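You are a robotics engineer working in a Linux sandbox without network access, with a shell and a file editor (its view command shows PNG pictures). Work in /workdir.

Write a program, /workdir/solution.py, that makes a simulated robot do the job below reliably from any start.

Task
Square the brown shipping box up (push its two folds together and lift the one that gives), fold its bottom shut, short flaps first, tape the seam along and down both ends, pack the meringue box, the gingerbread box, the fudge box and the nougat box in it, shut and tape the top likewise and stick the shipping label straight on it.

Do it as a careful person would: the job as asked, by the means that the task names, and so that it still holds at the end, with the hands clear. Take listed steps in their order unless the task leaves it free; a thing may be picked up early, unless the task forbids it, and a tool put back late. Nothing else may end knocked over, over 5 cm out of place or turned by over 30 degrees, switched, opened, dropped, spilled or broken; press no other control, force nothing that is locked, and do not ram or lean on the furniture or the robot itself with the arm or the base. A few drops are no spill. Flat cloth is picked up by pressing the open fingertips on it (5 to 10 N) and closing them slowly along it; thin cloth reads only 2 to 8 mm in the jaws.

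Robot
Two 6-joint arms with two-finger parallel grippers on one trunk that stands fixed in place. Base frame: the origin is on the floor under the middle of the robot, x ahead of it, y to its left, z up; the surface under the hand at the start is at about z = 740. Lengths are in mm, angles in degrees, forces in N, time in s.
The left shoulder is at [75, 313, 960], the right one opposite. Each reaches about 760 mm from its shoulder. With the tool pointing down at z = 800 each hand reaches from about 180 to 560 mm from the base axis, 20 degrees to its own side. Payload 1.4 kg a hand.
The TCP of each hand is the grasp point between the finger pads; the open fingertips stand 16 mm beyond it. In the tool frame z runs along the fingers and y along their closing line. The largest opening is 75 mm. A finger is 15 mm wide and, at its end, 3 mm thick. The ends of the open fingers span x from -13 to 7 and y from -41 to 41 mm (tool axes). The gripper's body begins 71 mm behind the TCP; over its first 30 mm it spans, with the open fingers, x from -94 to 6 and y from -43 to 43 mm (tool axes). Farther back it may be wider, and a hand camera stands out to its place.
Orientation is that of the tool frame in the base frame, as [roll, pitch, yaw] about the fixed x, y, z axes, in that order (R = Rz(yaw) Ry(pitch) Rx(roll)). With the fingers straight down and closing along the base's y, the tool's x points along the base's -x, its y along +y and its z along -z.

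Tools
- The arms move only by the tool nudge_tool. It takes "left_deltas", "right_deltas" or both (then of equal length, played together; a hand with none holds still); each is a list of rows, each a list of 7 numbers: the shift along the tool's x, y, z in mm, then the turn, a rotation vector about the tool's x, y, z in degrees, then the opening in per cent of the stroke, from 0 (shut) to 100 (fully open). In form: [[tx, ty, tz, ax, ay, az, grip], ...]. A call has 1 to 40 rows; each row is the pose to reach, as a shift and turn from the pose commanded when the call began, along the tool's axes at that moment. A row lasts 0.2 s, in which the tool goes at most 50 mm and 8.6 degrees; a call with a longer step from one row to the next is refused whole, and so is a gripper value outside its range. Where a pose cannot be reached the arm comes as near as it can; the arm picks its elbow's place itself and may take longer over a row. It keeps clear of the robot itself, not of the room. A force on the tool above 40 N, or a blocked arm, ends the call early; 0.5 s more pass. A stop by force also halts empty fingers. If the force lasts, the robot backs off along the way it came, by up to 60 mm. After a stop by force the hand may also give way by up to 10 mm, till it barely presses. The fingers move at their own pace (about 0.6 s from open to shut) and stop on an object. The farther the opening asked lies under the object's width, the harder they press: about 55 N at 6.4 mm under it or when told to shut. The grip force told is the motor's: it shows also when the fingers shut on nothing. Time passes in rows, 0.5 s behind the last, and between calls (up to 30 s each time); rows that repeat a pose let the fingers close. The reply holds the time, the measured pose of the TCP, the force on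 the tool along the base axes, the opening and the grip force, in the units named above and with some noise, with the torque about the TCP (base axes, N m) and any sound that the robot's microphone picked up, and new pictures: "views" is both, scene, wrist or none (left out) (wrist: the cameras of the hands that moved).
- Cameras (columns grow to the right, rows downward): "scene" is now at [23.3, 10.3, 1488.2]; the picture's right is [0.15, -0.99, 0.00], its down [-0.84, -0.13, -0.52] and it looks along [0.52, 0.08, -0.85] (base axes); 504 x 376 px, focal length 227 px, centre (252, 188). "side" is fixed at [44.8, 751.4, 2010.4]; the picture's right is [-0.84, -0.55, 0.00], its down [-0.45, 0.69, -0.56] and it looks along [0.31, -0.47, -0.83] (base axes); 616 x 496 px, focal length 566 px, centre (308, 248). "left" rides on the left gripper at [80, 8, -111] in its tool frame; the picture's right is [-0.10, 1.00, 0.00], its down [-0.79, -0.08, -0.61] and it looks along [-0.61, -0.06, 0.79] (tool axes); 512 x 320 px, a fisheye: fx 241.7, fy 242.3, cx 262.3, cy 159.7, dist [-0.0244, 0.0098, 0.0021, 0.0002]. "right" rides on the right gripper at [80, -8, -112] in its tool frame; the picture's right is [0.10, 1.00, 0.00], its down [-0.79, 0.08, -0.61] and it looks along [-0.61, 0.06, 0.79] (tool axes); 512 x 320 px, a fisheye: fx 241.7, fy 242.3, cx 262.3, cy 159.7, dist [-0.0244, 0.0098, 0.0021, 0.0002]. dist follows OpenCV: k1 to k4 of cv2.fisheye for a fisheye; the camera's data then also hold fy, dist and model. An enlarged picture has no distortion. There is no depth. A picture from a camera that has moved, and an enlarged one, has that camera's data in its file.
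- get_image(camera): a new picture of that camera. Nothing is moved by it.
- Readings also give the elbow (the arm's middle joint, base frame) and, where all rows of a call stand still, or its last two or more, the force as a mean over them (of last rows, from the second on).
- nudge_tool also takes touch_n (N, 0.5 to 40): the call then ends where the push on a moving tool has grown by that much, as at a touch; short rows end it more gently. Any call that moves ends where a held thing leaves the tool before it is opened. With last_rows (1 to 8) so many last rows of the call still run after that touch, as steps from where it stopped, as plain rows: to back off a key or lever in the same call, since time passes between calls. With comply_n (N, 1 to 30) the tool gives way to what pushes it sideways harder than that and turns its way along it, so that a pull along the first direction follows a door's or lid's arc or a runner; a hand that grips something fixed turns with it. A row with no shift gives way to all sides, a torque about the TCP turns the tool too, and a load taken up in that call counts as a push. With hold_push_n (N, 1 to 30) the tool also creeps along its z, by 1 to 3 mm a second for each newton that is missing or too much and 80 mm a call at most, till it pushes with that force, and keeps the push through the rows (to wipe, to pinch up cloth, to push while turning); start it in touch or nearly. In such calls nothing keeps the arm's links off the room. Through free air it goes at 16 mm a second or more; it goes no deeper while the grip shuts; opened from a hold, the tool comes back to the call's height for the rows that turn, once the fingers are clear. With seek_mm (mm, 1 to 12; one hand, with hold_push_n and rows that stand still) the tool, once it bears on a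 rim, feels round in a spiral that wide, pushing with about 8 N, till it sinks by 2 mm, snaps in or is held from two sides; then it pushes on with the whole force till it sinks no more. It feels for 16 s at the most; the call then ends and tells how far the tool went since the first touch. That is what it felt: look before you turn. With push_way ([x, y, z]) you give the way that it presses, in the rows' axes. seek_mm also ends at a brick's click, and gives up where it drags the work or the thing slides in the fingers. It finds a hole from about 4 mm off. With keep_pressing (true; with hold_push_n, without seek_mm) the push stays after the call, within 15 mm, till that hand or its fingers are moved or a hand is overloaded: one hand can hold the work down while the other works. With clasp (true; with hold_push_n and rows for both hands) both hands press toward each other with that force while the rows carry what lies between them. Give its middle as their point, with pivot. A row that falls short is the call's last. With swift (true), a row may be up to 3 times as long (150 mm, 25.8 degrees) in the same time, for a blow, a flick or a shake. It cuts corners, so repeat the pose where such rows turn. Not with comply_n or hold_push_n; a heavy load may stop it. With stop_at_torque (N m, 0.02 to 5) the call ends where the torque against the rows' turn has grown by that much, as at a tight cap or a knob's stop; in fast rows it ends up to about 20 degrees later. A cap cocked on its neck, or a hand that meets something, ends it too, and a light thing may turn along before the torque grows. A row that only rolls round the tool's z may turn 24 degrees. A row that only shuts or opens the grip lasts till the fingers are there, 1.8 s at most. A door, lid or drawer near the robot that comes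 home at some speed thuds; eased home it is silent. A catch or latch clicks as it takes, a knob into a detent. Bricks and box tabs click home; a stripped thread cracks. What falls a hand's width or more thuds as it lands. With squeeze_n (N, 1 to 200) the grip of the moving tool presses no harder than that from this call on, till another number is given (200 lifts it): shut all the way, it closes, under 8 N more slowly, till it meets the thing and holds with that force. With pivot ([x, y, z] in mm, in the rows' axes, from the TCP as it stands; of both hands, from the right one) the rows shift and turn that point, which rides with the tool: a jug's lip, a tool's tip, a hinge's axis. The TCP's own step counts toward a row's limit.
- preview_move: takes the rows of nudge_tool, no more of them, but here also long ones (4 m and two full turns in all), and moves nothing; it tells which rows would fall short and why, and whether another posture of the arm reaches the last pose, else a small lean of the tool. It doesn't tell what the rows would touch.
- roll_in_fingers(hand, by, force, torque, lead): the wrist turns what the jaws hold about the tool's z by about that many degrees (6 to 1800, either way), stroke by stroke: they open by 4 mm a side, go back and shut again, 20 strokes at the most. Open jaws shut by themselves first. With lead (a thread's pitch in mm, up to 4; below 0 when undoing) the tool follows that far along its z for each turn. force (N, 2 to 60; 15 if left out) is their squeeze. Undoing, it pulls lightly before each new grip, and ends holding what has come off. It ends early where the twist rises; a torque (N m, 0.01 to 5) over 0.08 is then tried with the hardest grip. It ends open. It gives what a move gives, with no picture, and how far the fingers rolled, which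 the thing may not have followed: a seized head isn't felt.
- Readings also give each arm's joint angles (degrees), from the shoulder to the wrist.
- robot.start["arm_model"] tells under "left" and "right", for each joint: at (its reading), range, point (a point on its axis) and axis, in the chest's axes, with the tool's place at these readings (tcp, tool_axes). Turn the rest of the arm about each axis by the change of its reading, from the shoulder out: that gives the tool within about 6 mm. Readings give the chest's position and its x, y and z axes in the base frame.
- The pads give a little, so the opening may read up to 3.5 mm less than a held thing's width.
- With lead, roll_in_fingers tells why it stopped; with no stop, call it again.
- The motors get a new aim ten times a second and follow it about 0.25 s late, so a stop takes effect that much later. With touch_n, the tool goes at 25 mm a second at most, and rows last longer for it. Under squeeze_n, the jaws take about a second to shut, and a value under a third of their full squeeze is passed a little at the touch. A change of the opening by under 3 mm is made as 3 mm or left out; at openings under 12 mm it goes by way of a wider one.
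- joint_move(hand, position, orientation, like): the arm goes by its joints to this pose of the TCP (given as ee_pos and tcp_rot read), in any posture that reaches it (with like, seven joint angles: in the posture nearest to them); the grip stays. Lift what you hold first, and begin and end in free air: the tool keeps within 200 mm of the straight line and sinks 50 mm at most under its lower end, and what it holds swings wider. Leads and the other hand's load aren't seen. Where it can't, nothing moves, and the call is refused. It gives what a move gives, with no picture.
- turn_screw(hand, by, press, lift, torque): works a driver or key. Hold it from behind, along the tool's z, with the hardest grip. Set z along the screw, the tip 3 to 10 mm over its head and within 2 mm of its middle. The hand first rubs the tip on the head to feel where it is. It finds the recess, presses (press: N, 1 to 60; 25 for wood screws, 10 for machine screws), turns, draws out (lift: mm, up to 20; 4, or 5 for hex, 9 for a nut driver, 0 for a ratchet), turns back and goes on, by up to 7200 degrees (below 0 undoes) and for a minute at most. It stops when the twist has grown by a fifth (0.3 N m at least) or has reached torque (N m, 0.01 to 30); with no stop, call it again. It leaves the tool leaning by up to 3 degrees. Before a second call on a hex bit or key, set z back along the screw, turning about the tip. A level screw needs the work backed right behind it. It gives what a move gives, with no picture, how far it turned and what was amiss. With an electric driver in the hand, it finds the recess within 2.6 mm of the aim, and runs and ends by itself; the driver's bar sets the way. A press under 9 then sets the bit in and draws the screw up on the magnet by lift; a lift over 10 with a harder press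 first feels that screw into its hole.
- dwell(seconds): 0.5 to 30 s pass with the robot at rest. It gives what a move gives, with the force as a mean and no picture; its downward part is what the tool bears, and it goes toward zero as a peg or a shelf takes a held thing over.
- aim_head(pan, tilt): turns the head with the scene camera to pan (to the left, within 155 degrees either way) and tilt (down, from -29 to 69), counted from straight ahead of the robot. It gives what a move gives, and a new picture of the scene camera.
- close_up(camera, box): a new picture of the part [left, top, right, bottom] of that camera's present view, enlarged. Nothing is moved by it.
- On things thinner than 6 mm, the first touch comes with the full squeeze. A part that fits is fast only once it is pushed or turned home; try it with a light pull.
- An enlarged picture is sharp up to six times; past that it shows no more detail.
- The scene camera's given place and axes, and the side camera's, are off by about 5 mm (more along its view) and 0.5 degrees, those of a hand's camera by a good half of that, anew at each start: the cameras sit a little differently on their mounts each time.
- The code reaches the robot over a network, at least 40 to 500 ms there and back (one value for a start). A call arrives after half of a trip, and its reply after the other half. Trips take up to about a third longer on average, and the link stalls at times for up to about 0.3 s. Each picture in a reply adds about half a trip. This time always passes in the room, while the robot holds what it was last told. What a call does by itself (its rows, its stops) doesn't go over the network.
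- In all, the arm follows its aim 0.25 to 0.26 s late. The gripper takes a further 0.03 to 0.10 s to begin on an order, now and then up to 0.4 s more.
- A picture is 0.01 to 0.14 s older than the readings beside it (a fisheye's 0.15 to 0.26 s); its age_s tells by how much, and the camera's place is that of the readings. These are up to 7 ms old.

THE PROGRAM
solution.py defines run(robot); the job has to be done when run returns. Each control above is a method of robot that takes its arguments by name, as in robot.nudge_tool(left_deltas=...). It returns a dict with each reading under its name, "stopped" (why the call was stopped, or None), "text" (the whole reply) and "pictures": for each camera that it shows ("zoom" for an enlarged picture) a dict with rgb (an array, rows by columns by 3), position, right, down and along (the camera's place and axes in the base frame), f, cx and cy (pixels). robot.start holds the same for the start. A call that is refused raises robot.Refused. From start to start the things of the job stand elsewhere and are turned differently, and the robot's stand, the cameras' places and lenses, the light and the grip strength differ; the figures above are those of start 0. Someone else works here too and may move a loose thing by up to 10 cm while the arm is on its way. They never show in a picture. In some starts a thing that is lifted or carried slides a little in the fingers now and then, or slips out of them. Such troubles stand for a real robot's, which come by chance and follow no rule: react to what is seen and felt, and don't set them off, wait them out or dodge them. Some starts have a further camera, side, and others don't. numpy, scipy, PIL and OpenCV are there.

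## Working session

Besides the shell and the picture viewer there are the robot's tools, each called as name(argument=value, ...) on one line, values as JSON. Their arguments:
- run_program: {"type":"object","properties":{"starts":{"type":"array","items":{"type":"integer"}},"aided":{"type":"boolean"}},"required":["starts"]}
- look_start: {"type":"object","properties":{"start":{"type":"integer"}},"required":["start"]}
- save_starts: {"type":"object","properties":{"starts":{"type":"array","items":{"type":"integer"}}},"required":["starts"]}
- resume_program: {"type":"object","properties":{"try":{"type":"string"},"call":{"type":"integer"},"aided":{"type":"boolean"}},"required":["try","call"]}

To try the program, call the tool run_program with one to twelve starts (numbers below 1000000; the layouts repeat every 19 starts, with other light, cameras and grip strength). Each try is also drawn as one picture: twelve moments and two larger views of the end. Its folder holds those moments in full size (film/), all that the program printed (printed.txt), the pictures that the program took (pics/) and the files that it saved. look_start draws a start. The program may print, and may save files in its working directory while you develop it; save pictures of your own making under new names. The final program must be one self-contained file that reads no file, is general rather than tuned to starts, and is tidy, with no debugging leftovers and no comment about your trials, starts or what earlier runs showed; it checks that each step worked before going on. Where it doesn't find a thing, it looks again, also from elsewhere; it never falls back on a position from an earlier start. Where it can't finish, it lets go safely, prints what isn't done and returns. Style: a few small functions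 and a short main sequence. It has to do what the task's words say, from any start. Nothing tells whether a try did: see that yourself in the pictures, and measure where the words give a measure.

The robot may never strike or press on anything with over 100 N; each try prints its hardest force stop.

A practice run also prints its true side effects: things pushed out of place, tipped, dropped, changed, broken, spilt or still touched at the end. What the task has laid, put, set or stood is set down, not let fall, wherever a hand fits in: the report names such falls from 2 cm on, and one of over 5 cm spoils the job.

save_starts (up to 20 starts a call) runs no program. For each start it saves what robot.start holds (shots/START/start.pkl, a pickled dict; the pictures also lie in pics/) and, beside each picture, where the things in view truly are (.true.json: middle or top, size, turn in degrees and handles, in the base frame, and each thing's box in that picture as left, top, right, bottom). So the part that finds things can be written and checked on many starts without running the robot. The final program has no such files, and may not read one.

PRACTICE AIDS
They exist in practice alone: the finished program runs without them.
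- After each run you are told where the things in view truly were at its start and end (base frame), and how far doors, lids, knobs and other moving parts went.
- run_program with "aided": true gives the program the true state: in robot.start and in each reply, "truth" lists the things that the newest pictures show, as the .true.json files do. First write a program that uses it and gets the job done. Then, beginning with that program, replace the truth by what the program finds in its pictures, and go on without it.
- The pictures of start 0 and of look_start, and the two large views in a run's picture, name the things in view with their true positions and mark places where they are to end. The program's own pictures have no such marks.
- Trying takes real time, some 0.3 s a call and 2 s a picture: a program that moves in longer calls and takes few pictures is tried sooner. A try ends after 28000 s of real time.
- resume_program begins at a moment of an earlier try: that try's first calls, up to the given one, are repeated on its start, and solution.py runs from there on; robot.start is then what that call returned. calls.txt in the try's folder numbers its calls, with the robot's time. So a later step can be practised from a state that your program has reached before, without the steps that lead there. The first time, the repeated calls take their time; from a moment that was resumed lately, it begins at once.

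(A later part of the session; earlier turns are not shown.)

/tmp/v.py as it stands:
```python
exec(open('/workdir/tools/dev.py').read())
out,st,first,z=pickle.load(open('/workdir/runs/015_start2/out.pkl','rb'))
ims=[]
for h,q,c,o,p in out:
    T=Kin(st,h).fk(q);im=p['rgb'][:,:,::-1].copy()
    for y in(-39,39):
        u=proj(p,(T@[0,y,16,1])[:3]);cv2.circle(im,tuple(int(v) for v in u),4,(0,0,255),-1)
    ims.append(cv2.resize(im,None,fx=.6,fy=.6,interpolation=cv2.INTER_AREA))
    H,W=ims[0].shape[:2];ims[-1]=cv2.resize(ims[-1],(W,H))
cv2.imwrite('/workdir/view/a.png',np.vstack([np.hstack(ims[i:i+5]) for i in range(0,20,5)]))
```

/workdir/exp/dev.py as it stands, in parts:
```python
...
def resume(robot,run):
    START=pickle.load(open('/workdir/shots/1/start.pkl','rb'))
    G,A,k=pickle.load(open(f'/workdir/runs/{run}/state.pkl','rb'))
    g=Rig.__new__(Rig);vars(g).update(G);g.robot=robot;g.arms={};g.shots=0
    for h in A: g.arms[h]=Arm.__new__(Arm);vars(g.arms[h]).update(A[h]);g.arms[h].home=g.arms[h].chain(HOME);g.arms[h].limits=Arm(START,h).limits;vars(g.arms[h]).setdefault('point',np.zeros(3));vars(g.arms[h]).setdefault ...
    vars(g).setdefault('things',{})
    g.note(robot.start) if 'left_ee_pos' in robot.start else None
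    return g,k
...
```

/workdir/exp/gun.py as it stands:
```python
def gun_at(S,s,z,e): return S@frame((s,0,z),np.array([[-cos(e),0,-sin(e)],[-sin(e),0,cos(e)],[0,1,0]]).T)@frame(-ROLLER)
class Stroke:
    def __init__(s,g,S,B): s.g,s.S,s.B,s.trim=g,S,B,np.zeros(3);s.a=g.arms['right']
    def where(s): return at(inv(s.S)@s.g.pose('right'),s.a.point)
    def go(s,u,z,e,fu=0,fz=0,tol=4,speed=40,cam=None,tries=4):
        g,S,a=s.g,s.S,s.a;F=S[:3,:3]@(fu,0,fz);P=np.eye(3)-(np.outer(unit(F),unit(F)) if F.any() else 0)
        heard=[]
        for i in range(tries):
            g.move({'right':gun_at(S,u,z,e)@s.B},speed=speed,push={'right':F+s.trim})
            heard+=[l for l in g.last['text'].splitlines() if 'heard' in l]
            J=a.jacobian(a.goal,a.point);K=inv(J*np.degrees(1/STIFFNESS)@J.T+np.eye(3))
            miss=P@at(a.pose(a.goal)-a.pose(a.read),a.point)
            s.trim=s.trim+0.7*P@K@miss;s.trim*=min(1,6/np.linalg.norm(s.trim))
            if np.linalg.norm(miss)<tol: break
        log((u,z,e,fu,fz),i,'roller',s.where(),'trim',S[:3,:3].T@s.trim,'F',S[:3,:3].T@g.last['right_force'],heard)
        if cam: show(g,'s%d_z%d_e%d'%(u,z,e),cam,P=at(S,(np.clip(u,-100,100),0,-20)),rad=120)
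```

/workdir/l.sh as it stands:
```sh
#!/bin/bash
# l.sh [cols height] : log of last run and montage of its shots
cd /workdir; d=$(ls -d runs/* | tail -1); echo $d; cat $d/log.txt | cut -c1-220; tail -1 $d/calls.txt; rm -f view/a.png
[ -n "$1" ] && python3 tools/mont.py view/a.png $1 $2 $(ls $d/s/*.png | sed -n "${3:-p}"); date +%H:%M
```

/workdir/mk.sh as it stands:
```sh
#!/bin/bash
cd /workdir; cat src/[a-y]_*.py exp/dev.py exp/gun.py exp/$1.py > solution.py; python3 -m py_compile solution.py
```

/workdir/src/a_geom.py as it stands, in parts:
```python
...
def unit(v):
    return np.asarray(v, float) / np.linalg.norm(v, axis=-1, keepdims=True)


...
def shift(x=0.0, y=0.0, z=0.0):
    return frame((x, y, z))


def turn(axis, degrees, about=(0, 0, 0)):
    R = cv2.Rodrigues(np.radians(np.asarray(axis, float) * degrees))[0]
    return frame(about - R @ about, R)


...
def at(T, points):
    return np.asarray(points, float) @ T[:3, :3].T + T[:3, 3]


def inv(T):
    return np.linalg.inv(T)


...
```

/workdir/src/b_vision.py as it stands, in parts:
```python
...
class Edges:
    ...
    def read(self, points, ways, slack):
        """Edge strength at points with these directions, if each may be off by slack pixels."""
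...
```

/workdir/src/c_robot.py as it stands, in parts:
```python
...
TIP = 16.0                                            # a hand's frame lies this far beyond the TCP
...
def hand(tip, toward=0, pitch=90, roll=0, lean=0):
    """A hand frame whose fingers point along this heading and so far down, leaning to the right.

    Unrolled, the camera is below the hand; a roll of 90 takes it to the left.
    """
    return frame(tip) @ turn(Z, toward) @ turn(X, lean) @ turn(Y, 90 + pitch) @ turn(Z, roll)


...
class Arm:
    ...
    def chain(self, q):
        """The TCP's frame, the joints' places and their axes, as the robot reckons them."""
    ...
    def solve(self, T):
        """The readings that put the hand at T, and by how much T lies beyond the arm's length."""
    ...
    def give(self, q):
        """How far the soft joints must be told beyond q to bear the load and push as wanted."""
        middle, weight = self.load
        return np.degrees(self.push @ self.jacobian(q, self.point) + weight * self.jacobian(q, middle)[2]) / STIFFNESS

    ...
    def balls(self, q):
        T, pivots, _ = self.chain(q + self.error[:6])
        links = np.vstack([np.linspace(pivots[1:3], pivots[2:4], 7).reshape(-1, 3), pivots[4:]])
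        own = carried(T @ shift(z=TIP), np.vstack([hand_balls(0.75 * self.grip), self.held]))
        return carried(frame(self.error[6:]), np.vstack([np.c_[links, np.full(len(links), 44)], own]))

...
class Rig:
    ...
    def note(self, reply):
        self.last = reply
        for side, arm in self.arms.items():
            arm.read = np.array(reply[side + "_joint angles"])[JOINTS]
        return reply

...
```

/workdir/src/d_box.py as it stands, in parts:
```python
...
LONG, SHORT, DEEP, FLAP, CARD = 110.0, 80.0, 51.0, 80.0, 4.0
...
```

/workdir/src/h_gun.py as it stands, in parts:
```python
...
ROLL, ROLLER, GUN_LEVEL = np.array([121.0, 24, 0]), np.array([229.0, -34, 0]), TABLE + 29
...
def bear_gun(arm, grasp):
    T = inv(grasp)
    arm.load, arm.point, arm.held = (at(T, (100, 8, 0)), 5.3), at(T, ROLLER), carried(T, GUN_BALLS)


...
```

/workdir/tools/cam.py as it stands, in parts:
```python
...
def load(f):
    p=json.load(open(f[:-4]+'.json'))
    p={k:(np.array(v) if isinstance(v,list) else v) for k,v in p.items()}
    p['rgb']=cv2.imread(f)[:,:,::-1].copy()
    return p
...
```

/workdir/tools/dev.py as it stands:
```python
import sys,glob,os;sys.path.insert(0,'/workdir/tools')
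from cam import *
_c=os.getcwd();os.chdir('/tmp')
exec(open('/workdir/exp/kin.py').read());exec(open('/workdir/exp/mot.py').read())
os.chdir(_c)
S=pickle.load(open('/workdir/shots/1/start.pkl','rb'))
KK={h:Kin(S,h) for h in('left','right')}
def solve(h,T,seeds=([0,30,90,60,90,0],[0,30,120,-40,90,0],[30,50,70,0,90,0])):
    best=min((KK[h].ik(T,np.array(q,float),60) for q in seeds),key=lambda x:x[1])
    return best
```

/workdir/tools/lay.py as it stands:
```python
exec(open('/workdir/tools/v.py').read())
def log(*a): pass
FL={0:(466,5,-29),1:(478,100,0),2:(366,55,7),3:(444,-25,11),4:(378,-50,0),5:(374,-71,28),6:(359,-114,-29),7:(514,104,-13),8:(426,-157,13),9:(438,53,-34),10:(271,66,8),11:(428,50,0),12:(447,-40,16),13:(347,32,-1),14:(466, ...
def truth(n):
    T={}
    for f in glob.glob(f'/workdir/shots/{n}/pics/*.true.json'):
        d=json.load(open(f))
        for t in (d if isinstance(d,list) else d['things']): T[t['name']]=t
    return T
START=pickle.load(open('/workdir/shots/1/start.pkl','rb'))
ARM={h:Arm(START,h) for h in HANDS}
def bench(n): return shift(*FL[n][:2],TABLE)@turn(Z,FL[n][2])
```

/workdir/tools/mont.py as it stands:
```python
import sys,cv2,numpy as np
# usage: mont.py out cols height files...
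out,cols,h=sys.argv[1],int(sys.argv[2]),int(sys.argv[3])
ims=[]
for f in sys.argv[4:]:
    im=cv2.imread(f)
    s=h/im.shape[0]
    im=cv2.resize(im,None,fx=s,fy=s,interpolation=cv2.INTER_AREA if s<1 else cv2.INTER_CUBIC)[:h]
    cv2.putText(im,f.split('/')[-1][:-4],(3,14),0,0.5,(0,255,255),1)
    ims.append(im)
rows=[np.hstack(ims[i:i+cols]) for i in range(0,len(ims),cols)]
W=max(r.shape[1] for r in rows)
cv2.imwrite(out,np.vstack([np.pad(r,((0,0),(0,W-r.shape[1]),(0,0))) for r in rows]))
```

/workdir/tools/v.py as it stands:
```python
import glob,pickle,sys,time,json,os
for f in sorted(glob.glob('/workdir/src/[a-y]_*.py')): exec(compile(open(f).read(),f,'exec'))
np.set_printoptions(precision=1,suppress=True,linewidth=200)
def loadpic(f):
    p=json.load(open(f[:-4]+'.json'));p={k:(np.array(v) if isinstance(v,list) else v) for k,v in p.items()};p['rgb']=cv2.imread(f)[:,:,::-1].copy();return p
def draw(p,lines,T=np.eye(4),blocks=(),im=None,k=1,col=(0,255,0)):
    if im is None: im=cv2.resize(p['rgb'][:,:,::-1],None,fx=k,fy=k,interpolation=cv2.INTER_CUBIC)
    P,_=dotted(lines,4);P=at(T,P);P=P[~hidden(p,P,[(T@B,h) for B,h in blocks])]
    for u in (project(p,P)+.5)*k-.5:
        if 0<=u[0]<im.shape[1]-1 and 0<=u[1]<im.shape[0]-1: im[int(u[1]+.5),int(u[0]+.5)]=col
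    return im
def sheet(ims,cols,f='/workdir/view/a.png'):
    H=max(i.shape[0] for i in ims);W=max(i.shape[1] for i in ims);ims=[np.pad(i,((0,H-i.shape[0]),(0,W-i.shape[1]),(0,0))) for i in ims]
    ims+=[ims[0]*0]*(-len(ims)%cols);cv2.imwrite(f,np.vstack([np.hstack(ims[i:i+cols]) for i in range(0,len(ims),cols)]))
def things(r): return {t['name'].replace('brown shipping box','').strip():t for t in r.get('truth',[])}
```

View /workdir/view/a.png

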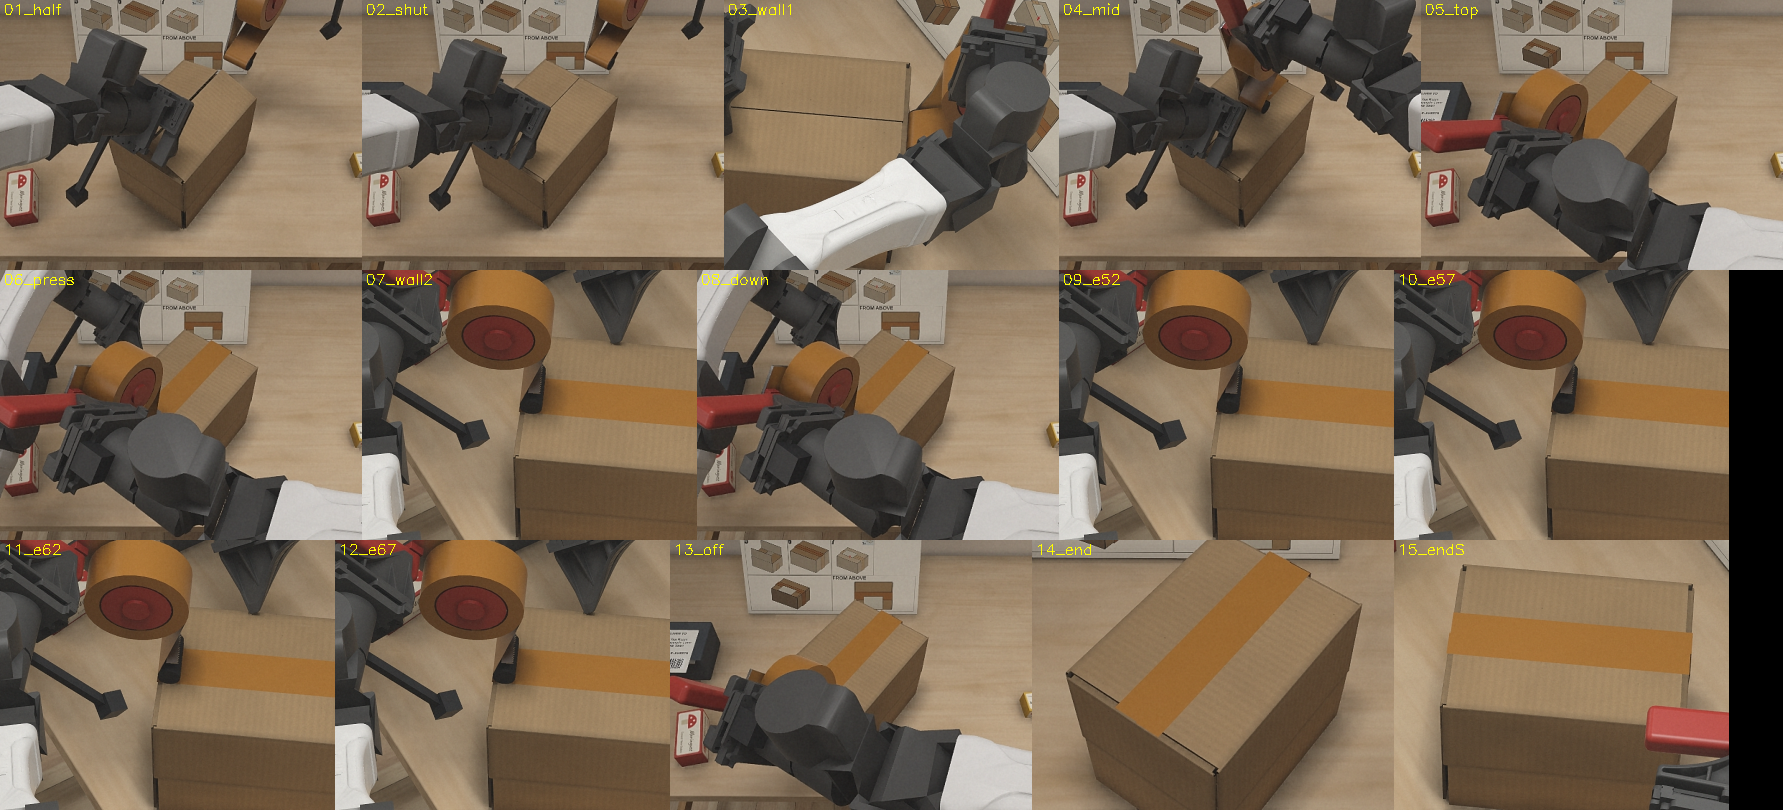

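```bash
cd /workdir; grep -n "" runs/072_start1/calls.txt | sed -n '425,450p' | tr '\n' ' '
cat > /tmp/q1.py <<'E'
exec(open('/workdir/tools/lay.py').read());exec(open('/workdir/exp/gun.py').read())
G_,A_,k=pickle.load(open('/workdir/runs/072_start1/state.pkl','rb'))
L,R=ARM.values();L.error=A_['left']['error'];R.error=A_['right']['error'];B=k['B'];bear_gun(R,B);L.grip=0;R.grip=0
print(L.error,R.error)
def gaps(ql,qr):
    A=L.balls(ql);Bb=R.balls(qr);D=np.linalg.norm(A[:,None,:3]-Bb[:,:3],axis=2)-A[:,3:]-Bb[:,3]
    out=[]
    for M in (D[:,:-6],D[:,-6:]):
        i,j=np.unravel_index(M.argmin(),M.shape);out.append((round(M.min()),i,j))
    return out
def cmd(a,T,F):
    q=a.solve(T)[0];a.push=np.array(F,float);return q,q+a.give(q)
if __name__=='__main__':
  seat=k['seat'];S=seat@shift(z=55)@turn(Z,90)
  P=seat @ hand((68, 25, DEEP + CARD + 2), -150, 40, -45)
  ql,cl=cmd(L,P,(0,0,-20));print(ql,cl)
  for key,F in (((100,12,47),(-1,-5,-8)),((106,12,47),(-1,-5,-6)),((106,13,47),(-1,-5,0)),((126,-45,47),(-8,-5,0)),((126,-60,62),(-6,-5,0))):
    qr,cr=cmd(R,gun_at(S,*key)@B,S[:3,:3]@F);print(key,'true',gaps(ql,qr),'cmd',gaps(cl,cr),'mixed',gaps(ql,cr))
E
python3 /tmp/q1.py | sed 's/np.int64//g'
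```

```text
425:425 817.3 s nudge_tool 426:426 818.9 s nudge_tool 427:427 820.6 s nudge_tool 428:428 820.9 s close_up 429:429 823.2 s nudge_tool 430:430 828.1 s nudge_tool 431:431 829.4 s nudge_tool 432:432 830.9 s nudge_tool 433:433 832.1 s nudge_tool 434:434 833.4 s nudge_tool 435:435 835.9 s nudge_tool 436:436 837.6 s nudge_tool 437:437 839.4 s nudge_tool 438:438 841.1 s nudge_tool 439:439 842.8 s nudge_tool 440:440 843.1 s close_up 441:441 844.3 s nudge_tool 442:442 845.4 s joint_move 443:443 846.5 s nudge_tool 444:444 847.6 s joint_move 445:445 848.6 s nudge_tool 446:446 849.7 s joint_move 447:447 850.8 s nudge_tool 448:448 851.9 s joint_move 449:449 852.9 s nudge_tool 450:450 854.0 s joint_move [ 0.   0.1  1.  -0.  -1.2 -2.  -5.3 -2.5  2.6] [ -0.5   0.4   0.1  -3.8  -1.3   2.1 -27.2  -7.1   2.3]
[ 11.2  54.8  41.6  76.8  41.4 -35.4] [ 11.2  61.2  45.   75.5  53.  -37.6]
(100, 12, 47) true [(61, (3), (16)), (30, (1), (0))] cmd [(50, (3), (16)), (26, (5), (3))] mixed [(52, (3), (16)), (26, (1), (1))]
(106, 12, 47) true [(58, (3), (16)), (28, (1), (1))] cmd [(51, (3), (16)), (18, (5), (3))] mixed [(46, (3), (16)), (28, (5), (3))]
(106, 13, 47) true [(58, (3), (16)), (28, (1), (1))] cmd [(87, (1), (16)), (31, (5), (3))] mixed [(66, (3), (16)), (20, (7), (3))]
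(126, -45, 47) true [(69, (10), (19)), (7, (10), (0))] cmd [(64, (3), (16)), (43, (7), (3))] mixed [(64, (5), (16)), (37, (3), (1))]
(126, -60, 62) true [(91, (3), (16)), (34, (3), (0))] cmd [(85, (5), (16)), (41, (34), (5))] mixed [(78, (5), (16)), (25, (28), (5))]
```

```bash
cd /workdir; cat > exp/e36.py <<'E'
import re
def run(robot):
    g,k=resume(robot,'072_start1');r=robot.start
    r=g.note(robot.dwell(seconds=0.5));L,R=g.arms.values();ql,qr=L.read,R.read;L.grip=R.grip=0
    T=R.chain(qr)[0];out=[]
    for d in [(0,1,0),(-1,1,0),(1,1,0),(0,1,1),(0,1,-1),(1,1,1),(1,0,0),(1,1,-1),(1,2,2),(-1,1,-1)]:
        D=T[:3,:3].T@unit(d)
        p=robot.preview_move(right_deltas=[[*(D*s).tolist(),0,0,0,0] for s in np.arange(1,41)*3.])
        m=re.search(r'row (\d+): ([^;]*);',p['text']);out.append((d,m.groups() if m else None));log(out[-1])
    log(p['text'][:600])
    pickle.dump((ql,qr,out),open('out.pkl','wb'))
E
./mk.sh e36
python3 - <<'E'
exec(open('/workdir/tools/lay.py').read())
for n in range(19):
    t=truth(n);g=t['red tape gun'];s=f"{n} gun {g['handles'][0][:2]} {g['yaw']}"
    for k in ('fudge box','nougat box','meringue box','gingerbread box','label feeder'):
        s+=f" {k[:3]} {[int(v) for v in t[k]['centre'][:2]]}" if k in t else ' ?'
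    print(s)
E
```

```text
0 gun [471.0, -218.0] -7.0 fud [631, -405] nou [439, -404] mer [397, 285] gin [386, 494] ?
1 gun [392.0, -218.0] -2.0 fud [491, -370] nou [379, -408] mer [409, 337] gin [401, 509] ?
2 gun [320.0, -229.0] -13.0 fud [294, -393] nou [421, -422] mer [299, 331] gin [307, 452] lab [467, 353]
3 gun [324.0, -348.0] 5.0 fud [290, -525] nou [456, -473] mer [302, 275] gin [361, 407] lab [508, 302]
4 gun [292.0, -367.0] -2.0 fud [271, -542] nou [382, -527] mer [373, 403] gin [250, 234] lab [509, 250]
5 gun [353.0, -343.0] 2.0 fud [308, -590] nou [519, -469] mer [342, 211] gin [320, 326] ?Traceback (most recent call last):
  File "<stdin>", line 3, in <module>
KeyError: 'red tape gun'
```

resume_program(try="072_start1", call=440)

```text
start 1: the program ran to its end; ended at 849 s after 11 calls; force stops 0; side effects: order back bottom is still touched; order gun is still touched; picture: runs/073_start1/film.png
truly, at the start (base frame, mm): meringue box middle [409.0, 337.0, 761.0], turned -169.0 degrees; brown shipping box inside top [433.0, 180.0, 823.0], turned -90.0 degrees; gingerbread box middle [401.0, 509.0, 757.0], turned -46.0 degrees; fudge box middle [491.0, -370.0, 755.0], turned 93.0 degrees; nougat box middle [379.0, -408.0, 754.0], turned 130.0 degrees; shipping label middle [583.0, 400.0, 815.0], turned -90.0 degrees; short toadstool stem middle [448.0, -570.0, 777.0], turned -90.0 degrees; tall toadstool stem middle [498.0, -620.0, 788.0], turned -90.0 degrees; chocolate fir middle [548.0, -570.0, 795.0], turned -90.0 degrees; red tape gun middle [486.0, -204.0, 769.0], turned -2.0 degrees; short toadstool stem middle [448.0, -670.0, 777.0], turned -90.0 degrees; chocolate fir middle [548.0, -620.0, 795.0], turned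 -90.0 degrees; cake pillar middle [598.0, -570.0, 801.0], turned -90.0 degrees; drying block middle [523.0, -645.0, 754.0], turned -90.0 degrees; chocolate fir middle [548.0, -670.0, 795.0], turned -90.0 degrees; cake pillar middle [598.0, -620.0, 801.0], turned -90.0 degrees
truly, at the end (base frame, mm): brown shipping box middle [440.0, -48.0, 871.0], turned -36.0 degrees; meringue box middle [409.0, 338.0, 761.0], turned -168.0 degrees; brown shipping box inside top [488.0, 18.0, 916.0], turned -36.0 degrees; gingerbread box middle [401.0, 509.0, 757.0], turned -46.0 degrees; fudge box middle [491.0, -370.0, 755.0], turned 93.0 degrees; nougat box middle [379.0, -408.0, 754.0], turned 130.0 degrees; shipping label middle [583.0, 400.0, 815.0], turned -90.0 degrees; brown shipping box back bottom flap middle [513.0, 51.0, 922.0], turned to 90.2 degrees (shut 90.0, open 0.0); brown shipping box back wall middle [537.0, 84.0, 871.0], turned to 90.5 degrees (shut 90.0, open 0.0); red tape gun middle [355.0, 117.0, 1071.0], turned -35.0 degrees; brown shipping box left bottom flap middle [431.0, 60.0, 918.0], turned to 89.9 degrees (shut 90.0, open 0.0); brown shipping box right bottom flap middle [546.0, -24.0, 918.0], turned to 89.9 degrees (shut 90.0, open 0.0); brown shipping box front bottom flap middle [464.0, -15.0, 922.0], turned to 90.2 degrees (shut 90.0, open 0.0); brown shipping box left wall middle [398.0, 84.0, 871.0], turned to 89.5 degrees (shut 90.0, open 0.0); brown shipping box back top flap middle [538.0, 84.0, 780.0], turned to -0.6 degrees (shut 90.0, open 0.0); brown shipping box left top flap middle [398.0, 84.0, 784.0], turned to 0.0 degrees (shut 90.0, open 0.0)
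truly, parts that move: brown shipping box front bottom flap turns from 90 (shut) to 0 (open) degrees: 41.9 at the start, 41.9 to 90.3 on the way, 90.2 at the end; brown shipping box left bottom flap turns from 90 (shut) to 0 (open) degrees: 87.1 at the start, 87.1 to 90 on the way, 89.9 at the end; brown shipping box back bottom flap turns from 90 (shut) to 0 (open) degrees: 52.3 at the start, 52.3 to 90.3 on the way, 90.2 at the end; brown shipping box right bottom flap turns from 90 (shut) to 0 (open) degrees: 87.5 at the start, 87.5 to 90 on the way, 89.9 at the end; brown shipping box left wall turns from 90 (shut) to 0 (open) degrees: 89.6 at the start, 89.5 to 89.6 on the way, 89.5 at the end; brown shipping box back wall turns from 90 (shut) to 0 (open) degrees: 90.4 at the start, 90.4 to 90.5 on the way, 90.5 at the end; brown shipping box front top flap turns from 90 (shut) to 0 (open) degrees: 1.1 at the start, -1.8 to 2.3 on the way, 2.3 at the end; brown shipping box left top flap turns from 90 (shut) to 0 (open) degrees: 0 at the start, 0 to 0 on the way, 0 at the end
```

```bash
cd /workdir; ./l.sh
```

```text
runs/073_start1
((0, 1, 0), ('2', 'the arm would meet the other arm'))
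((-1, 1, 0), ('3', 'the arm would meet the other arm'))
((1, 1, 0), ('3', 'the arm would meet the other arm'))
((0, 1, 1), ('3', 'the arm would meet the other arm'))
((0, 1, -1), ('3', 'the arm would meet the other arm'))
((1, 1, 1), ('3', 'the arm would meet the other arm'))
((1, 0, 0), None)
((1, 1, -1), ('4', 'the arm would meet the other arm'))
((1, 2, 2), ('3', 'the arm would meet the other arm'))
((-1, 1, -1), ('5', 'the arm would meet the other arm'))
right hand would fall short: row 5, 6, 7, 8, 9, 10, 11, 12, 13, 14, 15, 16, 17, 18, 19, 20, 21, 22, 23, 24, 25, 26, 27, 28, 29, 30, 31, 32, 33, 34, 35, 36, 37, 38, 39, 40 (row 5: the arm would meet the other arm; short b
451 848.4 s preview_move
11:32
```

```bash
cd /workdir; cat > /tmp/q2.py <<'E'
exec(open('/tmp/q1.py').read().split("if __name__")[0])
seat=k['seat'];S=seat@shift(z=55)@turn(Z,90)
P=seat @ hand((68, 25, DEEP + CARD + 2), -150, 40, -45)
ql,qr,out=pickle.load(open('/workdir/runs/073_start1/out.pkl','rb'))
_,cl=cmd(L,P,(0,0,-20));_,cr=cmd(R,gun_at(S,100,12,47)@B,S[:3,:3]@(-1,-5,-8))
print(ql,cl,qr,cr)
def seg(a,q,n=40):
    p=a.chain(q)[1];return np.linspace(p[2],p[3],n)
for nm,l in (('read',ql),('cmd',cl)):
  for nm2,r in (('read',qr),('cmd',cr)):
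    F=seg(L,l);T=R.chain(r)[0]@shift(z=TIP)
    pts={'tip':T[:3,3],'roll':at(T@inv(B),ROLL),'hend':at(T@inv(B),(-64,0,0)),'mid':at(T@inv(B),(95,0,0)),'rollfar':at(T@inv(B),ROLL+(0,0,-24))}
    print(nm,nm2,{n:(round(np.linalg.norm(F-p,axis=1).min()),unit(F[np.linalg.norm(F-p,axis=1).argmin()]-p).round(2).tolist()) for n,p in pts.items()})
E
python3 /tmp/q2.py
python3 - <<'E'
exec(open('/workdir/tools/lay.py').read())
for n in range(6,19):
    t=truth(n);s=f"{n}"
    if 'red tape gun' in t: g=t['red tape gun'];s+=f" gun {g['handles'][0][:2]} {g['yaw']}"
    for k in ('fudge box','nougat box','meringue box','gingerbread box','label feeder'):
        s+=f" {k[:3]} {[int(v) for v in t[k]['centre'][:2]]}" if k in t else ' ?'
    print(s)
E
```

```text
[ 0.   0.1  1.  -0.  -1.2 -2.  -5.3 -2.5  2.6] [ -0.5   0.4   0.1  -3.8  -1.3   2.1 -27.2  -7.1   2.3]
[ 11.5  64.8  23.1  84.8  43.1 -34.8] [ 11.2  61.2  45.   75.5  53.  -37.6] [ 66.2   5.9 119.2 -28.5 104.8 -45.7] [ 66.    6.4 117.9 -29.5 103.3 -43.3]
read read {'tip': (98, [0.17, 0.98, 0.13]), 'roll': (148, [0.09, 0.91, 0.4]), 'hend': (106, [0.37, 0.56, -0.74]), 'mid': (131, [0.09, 0.92, 0.38]), 'rollfar': (130, [0.04, 0.88, 0.48])}
read cmd {'tip': (89, [0.19, 0.98, 0.04]), 'roll': (136, [0.06, 0.92, 0.38]), 'hend': (114, [0.34, 0.5, -0.8]), 'mid': (118, [0.1, 0.93, 0.36]), 'rollfar': (117, [0.05, 0.88, 0.48])}
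cmd read {'tip': (99, [0.18, 0.98, 0.12]), 'roll': (143, [0.2, 0.93, 0.29]), 'hend': (95, [0.34, 0.66, -0.68]), 'mid': (129, [0.2, 0.92, 0.33]), 'rollfar': (123, [0.17, 0.92, 0.35])}
cmd cmd {'tip': (91, [0.2, 0.98, 0.04]), 'roll': (131, [0.22, 0.93, 0.28]), 'hend': (102, [0.31, 0.59, -0.75]), 'mid': (117, [0.17, 0.94, 0.31]), 'rollfar': (110, [0.2, 0.92, 0.34])}
6 fud [275, -572] nou [467, -554] mer [255, 170] gin [362, 192] lab [560, 176]
7 fud [325, -419] nou [454, -434] mer [358, 310] gin [444, 474] ?
8 fud [550, -624] nou [661, -557] mer [457, 320] gin [483, 194] ?
9 fud [316, -409] nou [451, -369] mer [348, 360] gin [450, 482] ?
10 gun [337.0, -280.0] -4.0 fud [320, -429] nou [214, -408] mer [219, 356] gin [304, 461] lab [508, 343]
11 gun [342.0, -267.0] -2.0 fud [294, -394] nou [489, -438] mer [326, 314] gin [351, 509] lab [559, 350]
12 fud [415, -469] nou [531, -500] mer [363, 236] gin [393, 458] lab [507, 285]
13 gun [292.0, -318.0] -2.0 fud [290, -468] nou [532, -180] mer [358, 338] gin [322, 454] lab [509, 300]
14 gun [383.0, -285.0] 3.0 fud [324, -403] nou [556, -466] mer [365, 276] gin [338, 400] lab [553, 288]
15 gun [342.0, -268.0] -2.0 fud [385, -425] nou [541, -395] mer [403, 489] gin [440, 320] lab [559, 350]
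16 gun [292.0, -368.0] -2.0 fud [309, -509] nou [460, -495] mer [357, 404] gin [291, 232] lab [509, 250]
17 fud [447, -463] nou [394, -558] mer [383, 218] gin [445, 365] ?
18 gun [292.0, -268.0] -2.0 fud [404, -428] nou [296, -411] mer [360, 316] gin [334, 450] lab [509, 350]
```

```bash
cd /workdir && ls && wc src/* exp/dev.py exp/gun.py
```

```text
__pycache__
exp
l.sh
mk.sh
pics
runs
shots
solution.py
src
start0
tools
view
   87   275  2018 src/a_geom.py
  100   634  4957 src/b_vision.py
  432  2840 23004 src/c_robot.py
   31   214  1394 src/d_box.py
  102   619  4550 src/e_square.py
   53   265  1882 src/f_clasp.py
  113   634  5201 src/g_flaps.py
   85   457  3496 src/h_gun.py
   84   470  3454 src/i_tape.py
   61   186  3641 exp/dev.py
   16    45  1148 exp/gun.py
 1164  6639 54745 total
```

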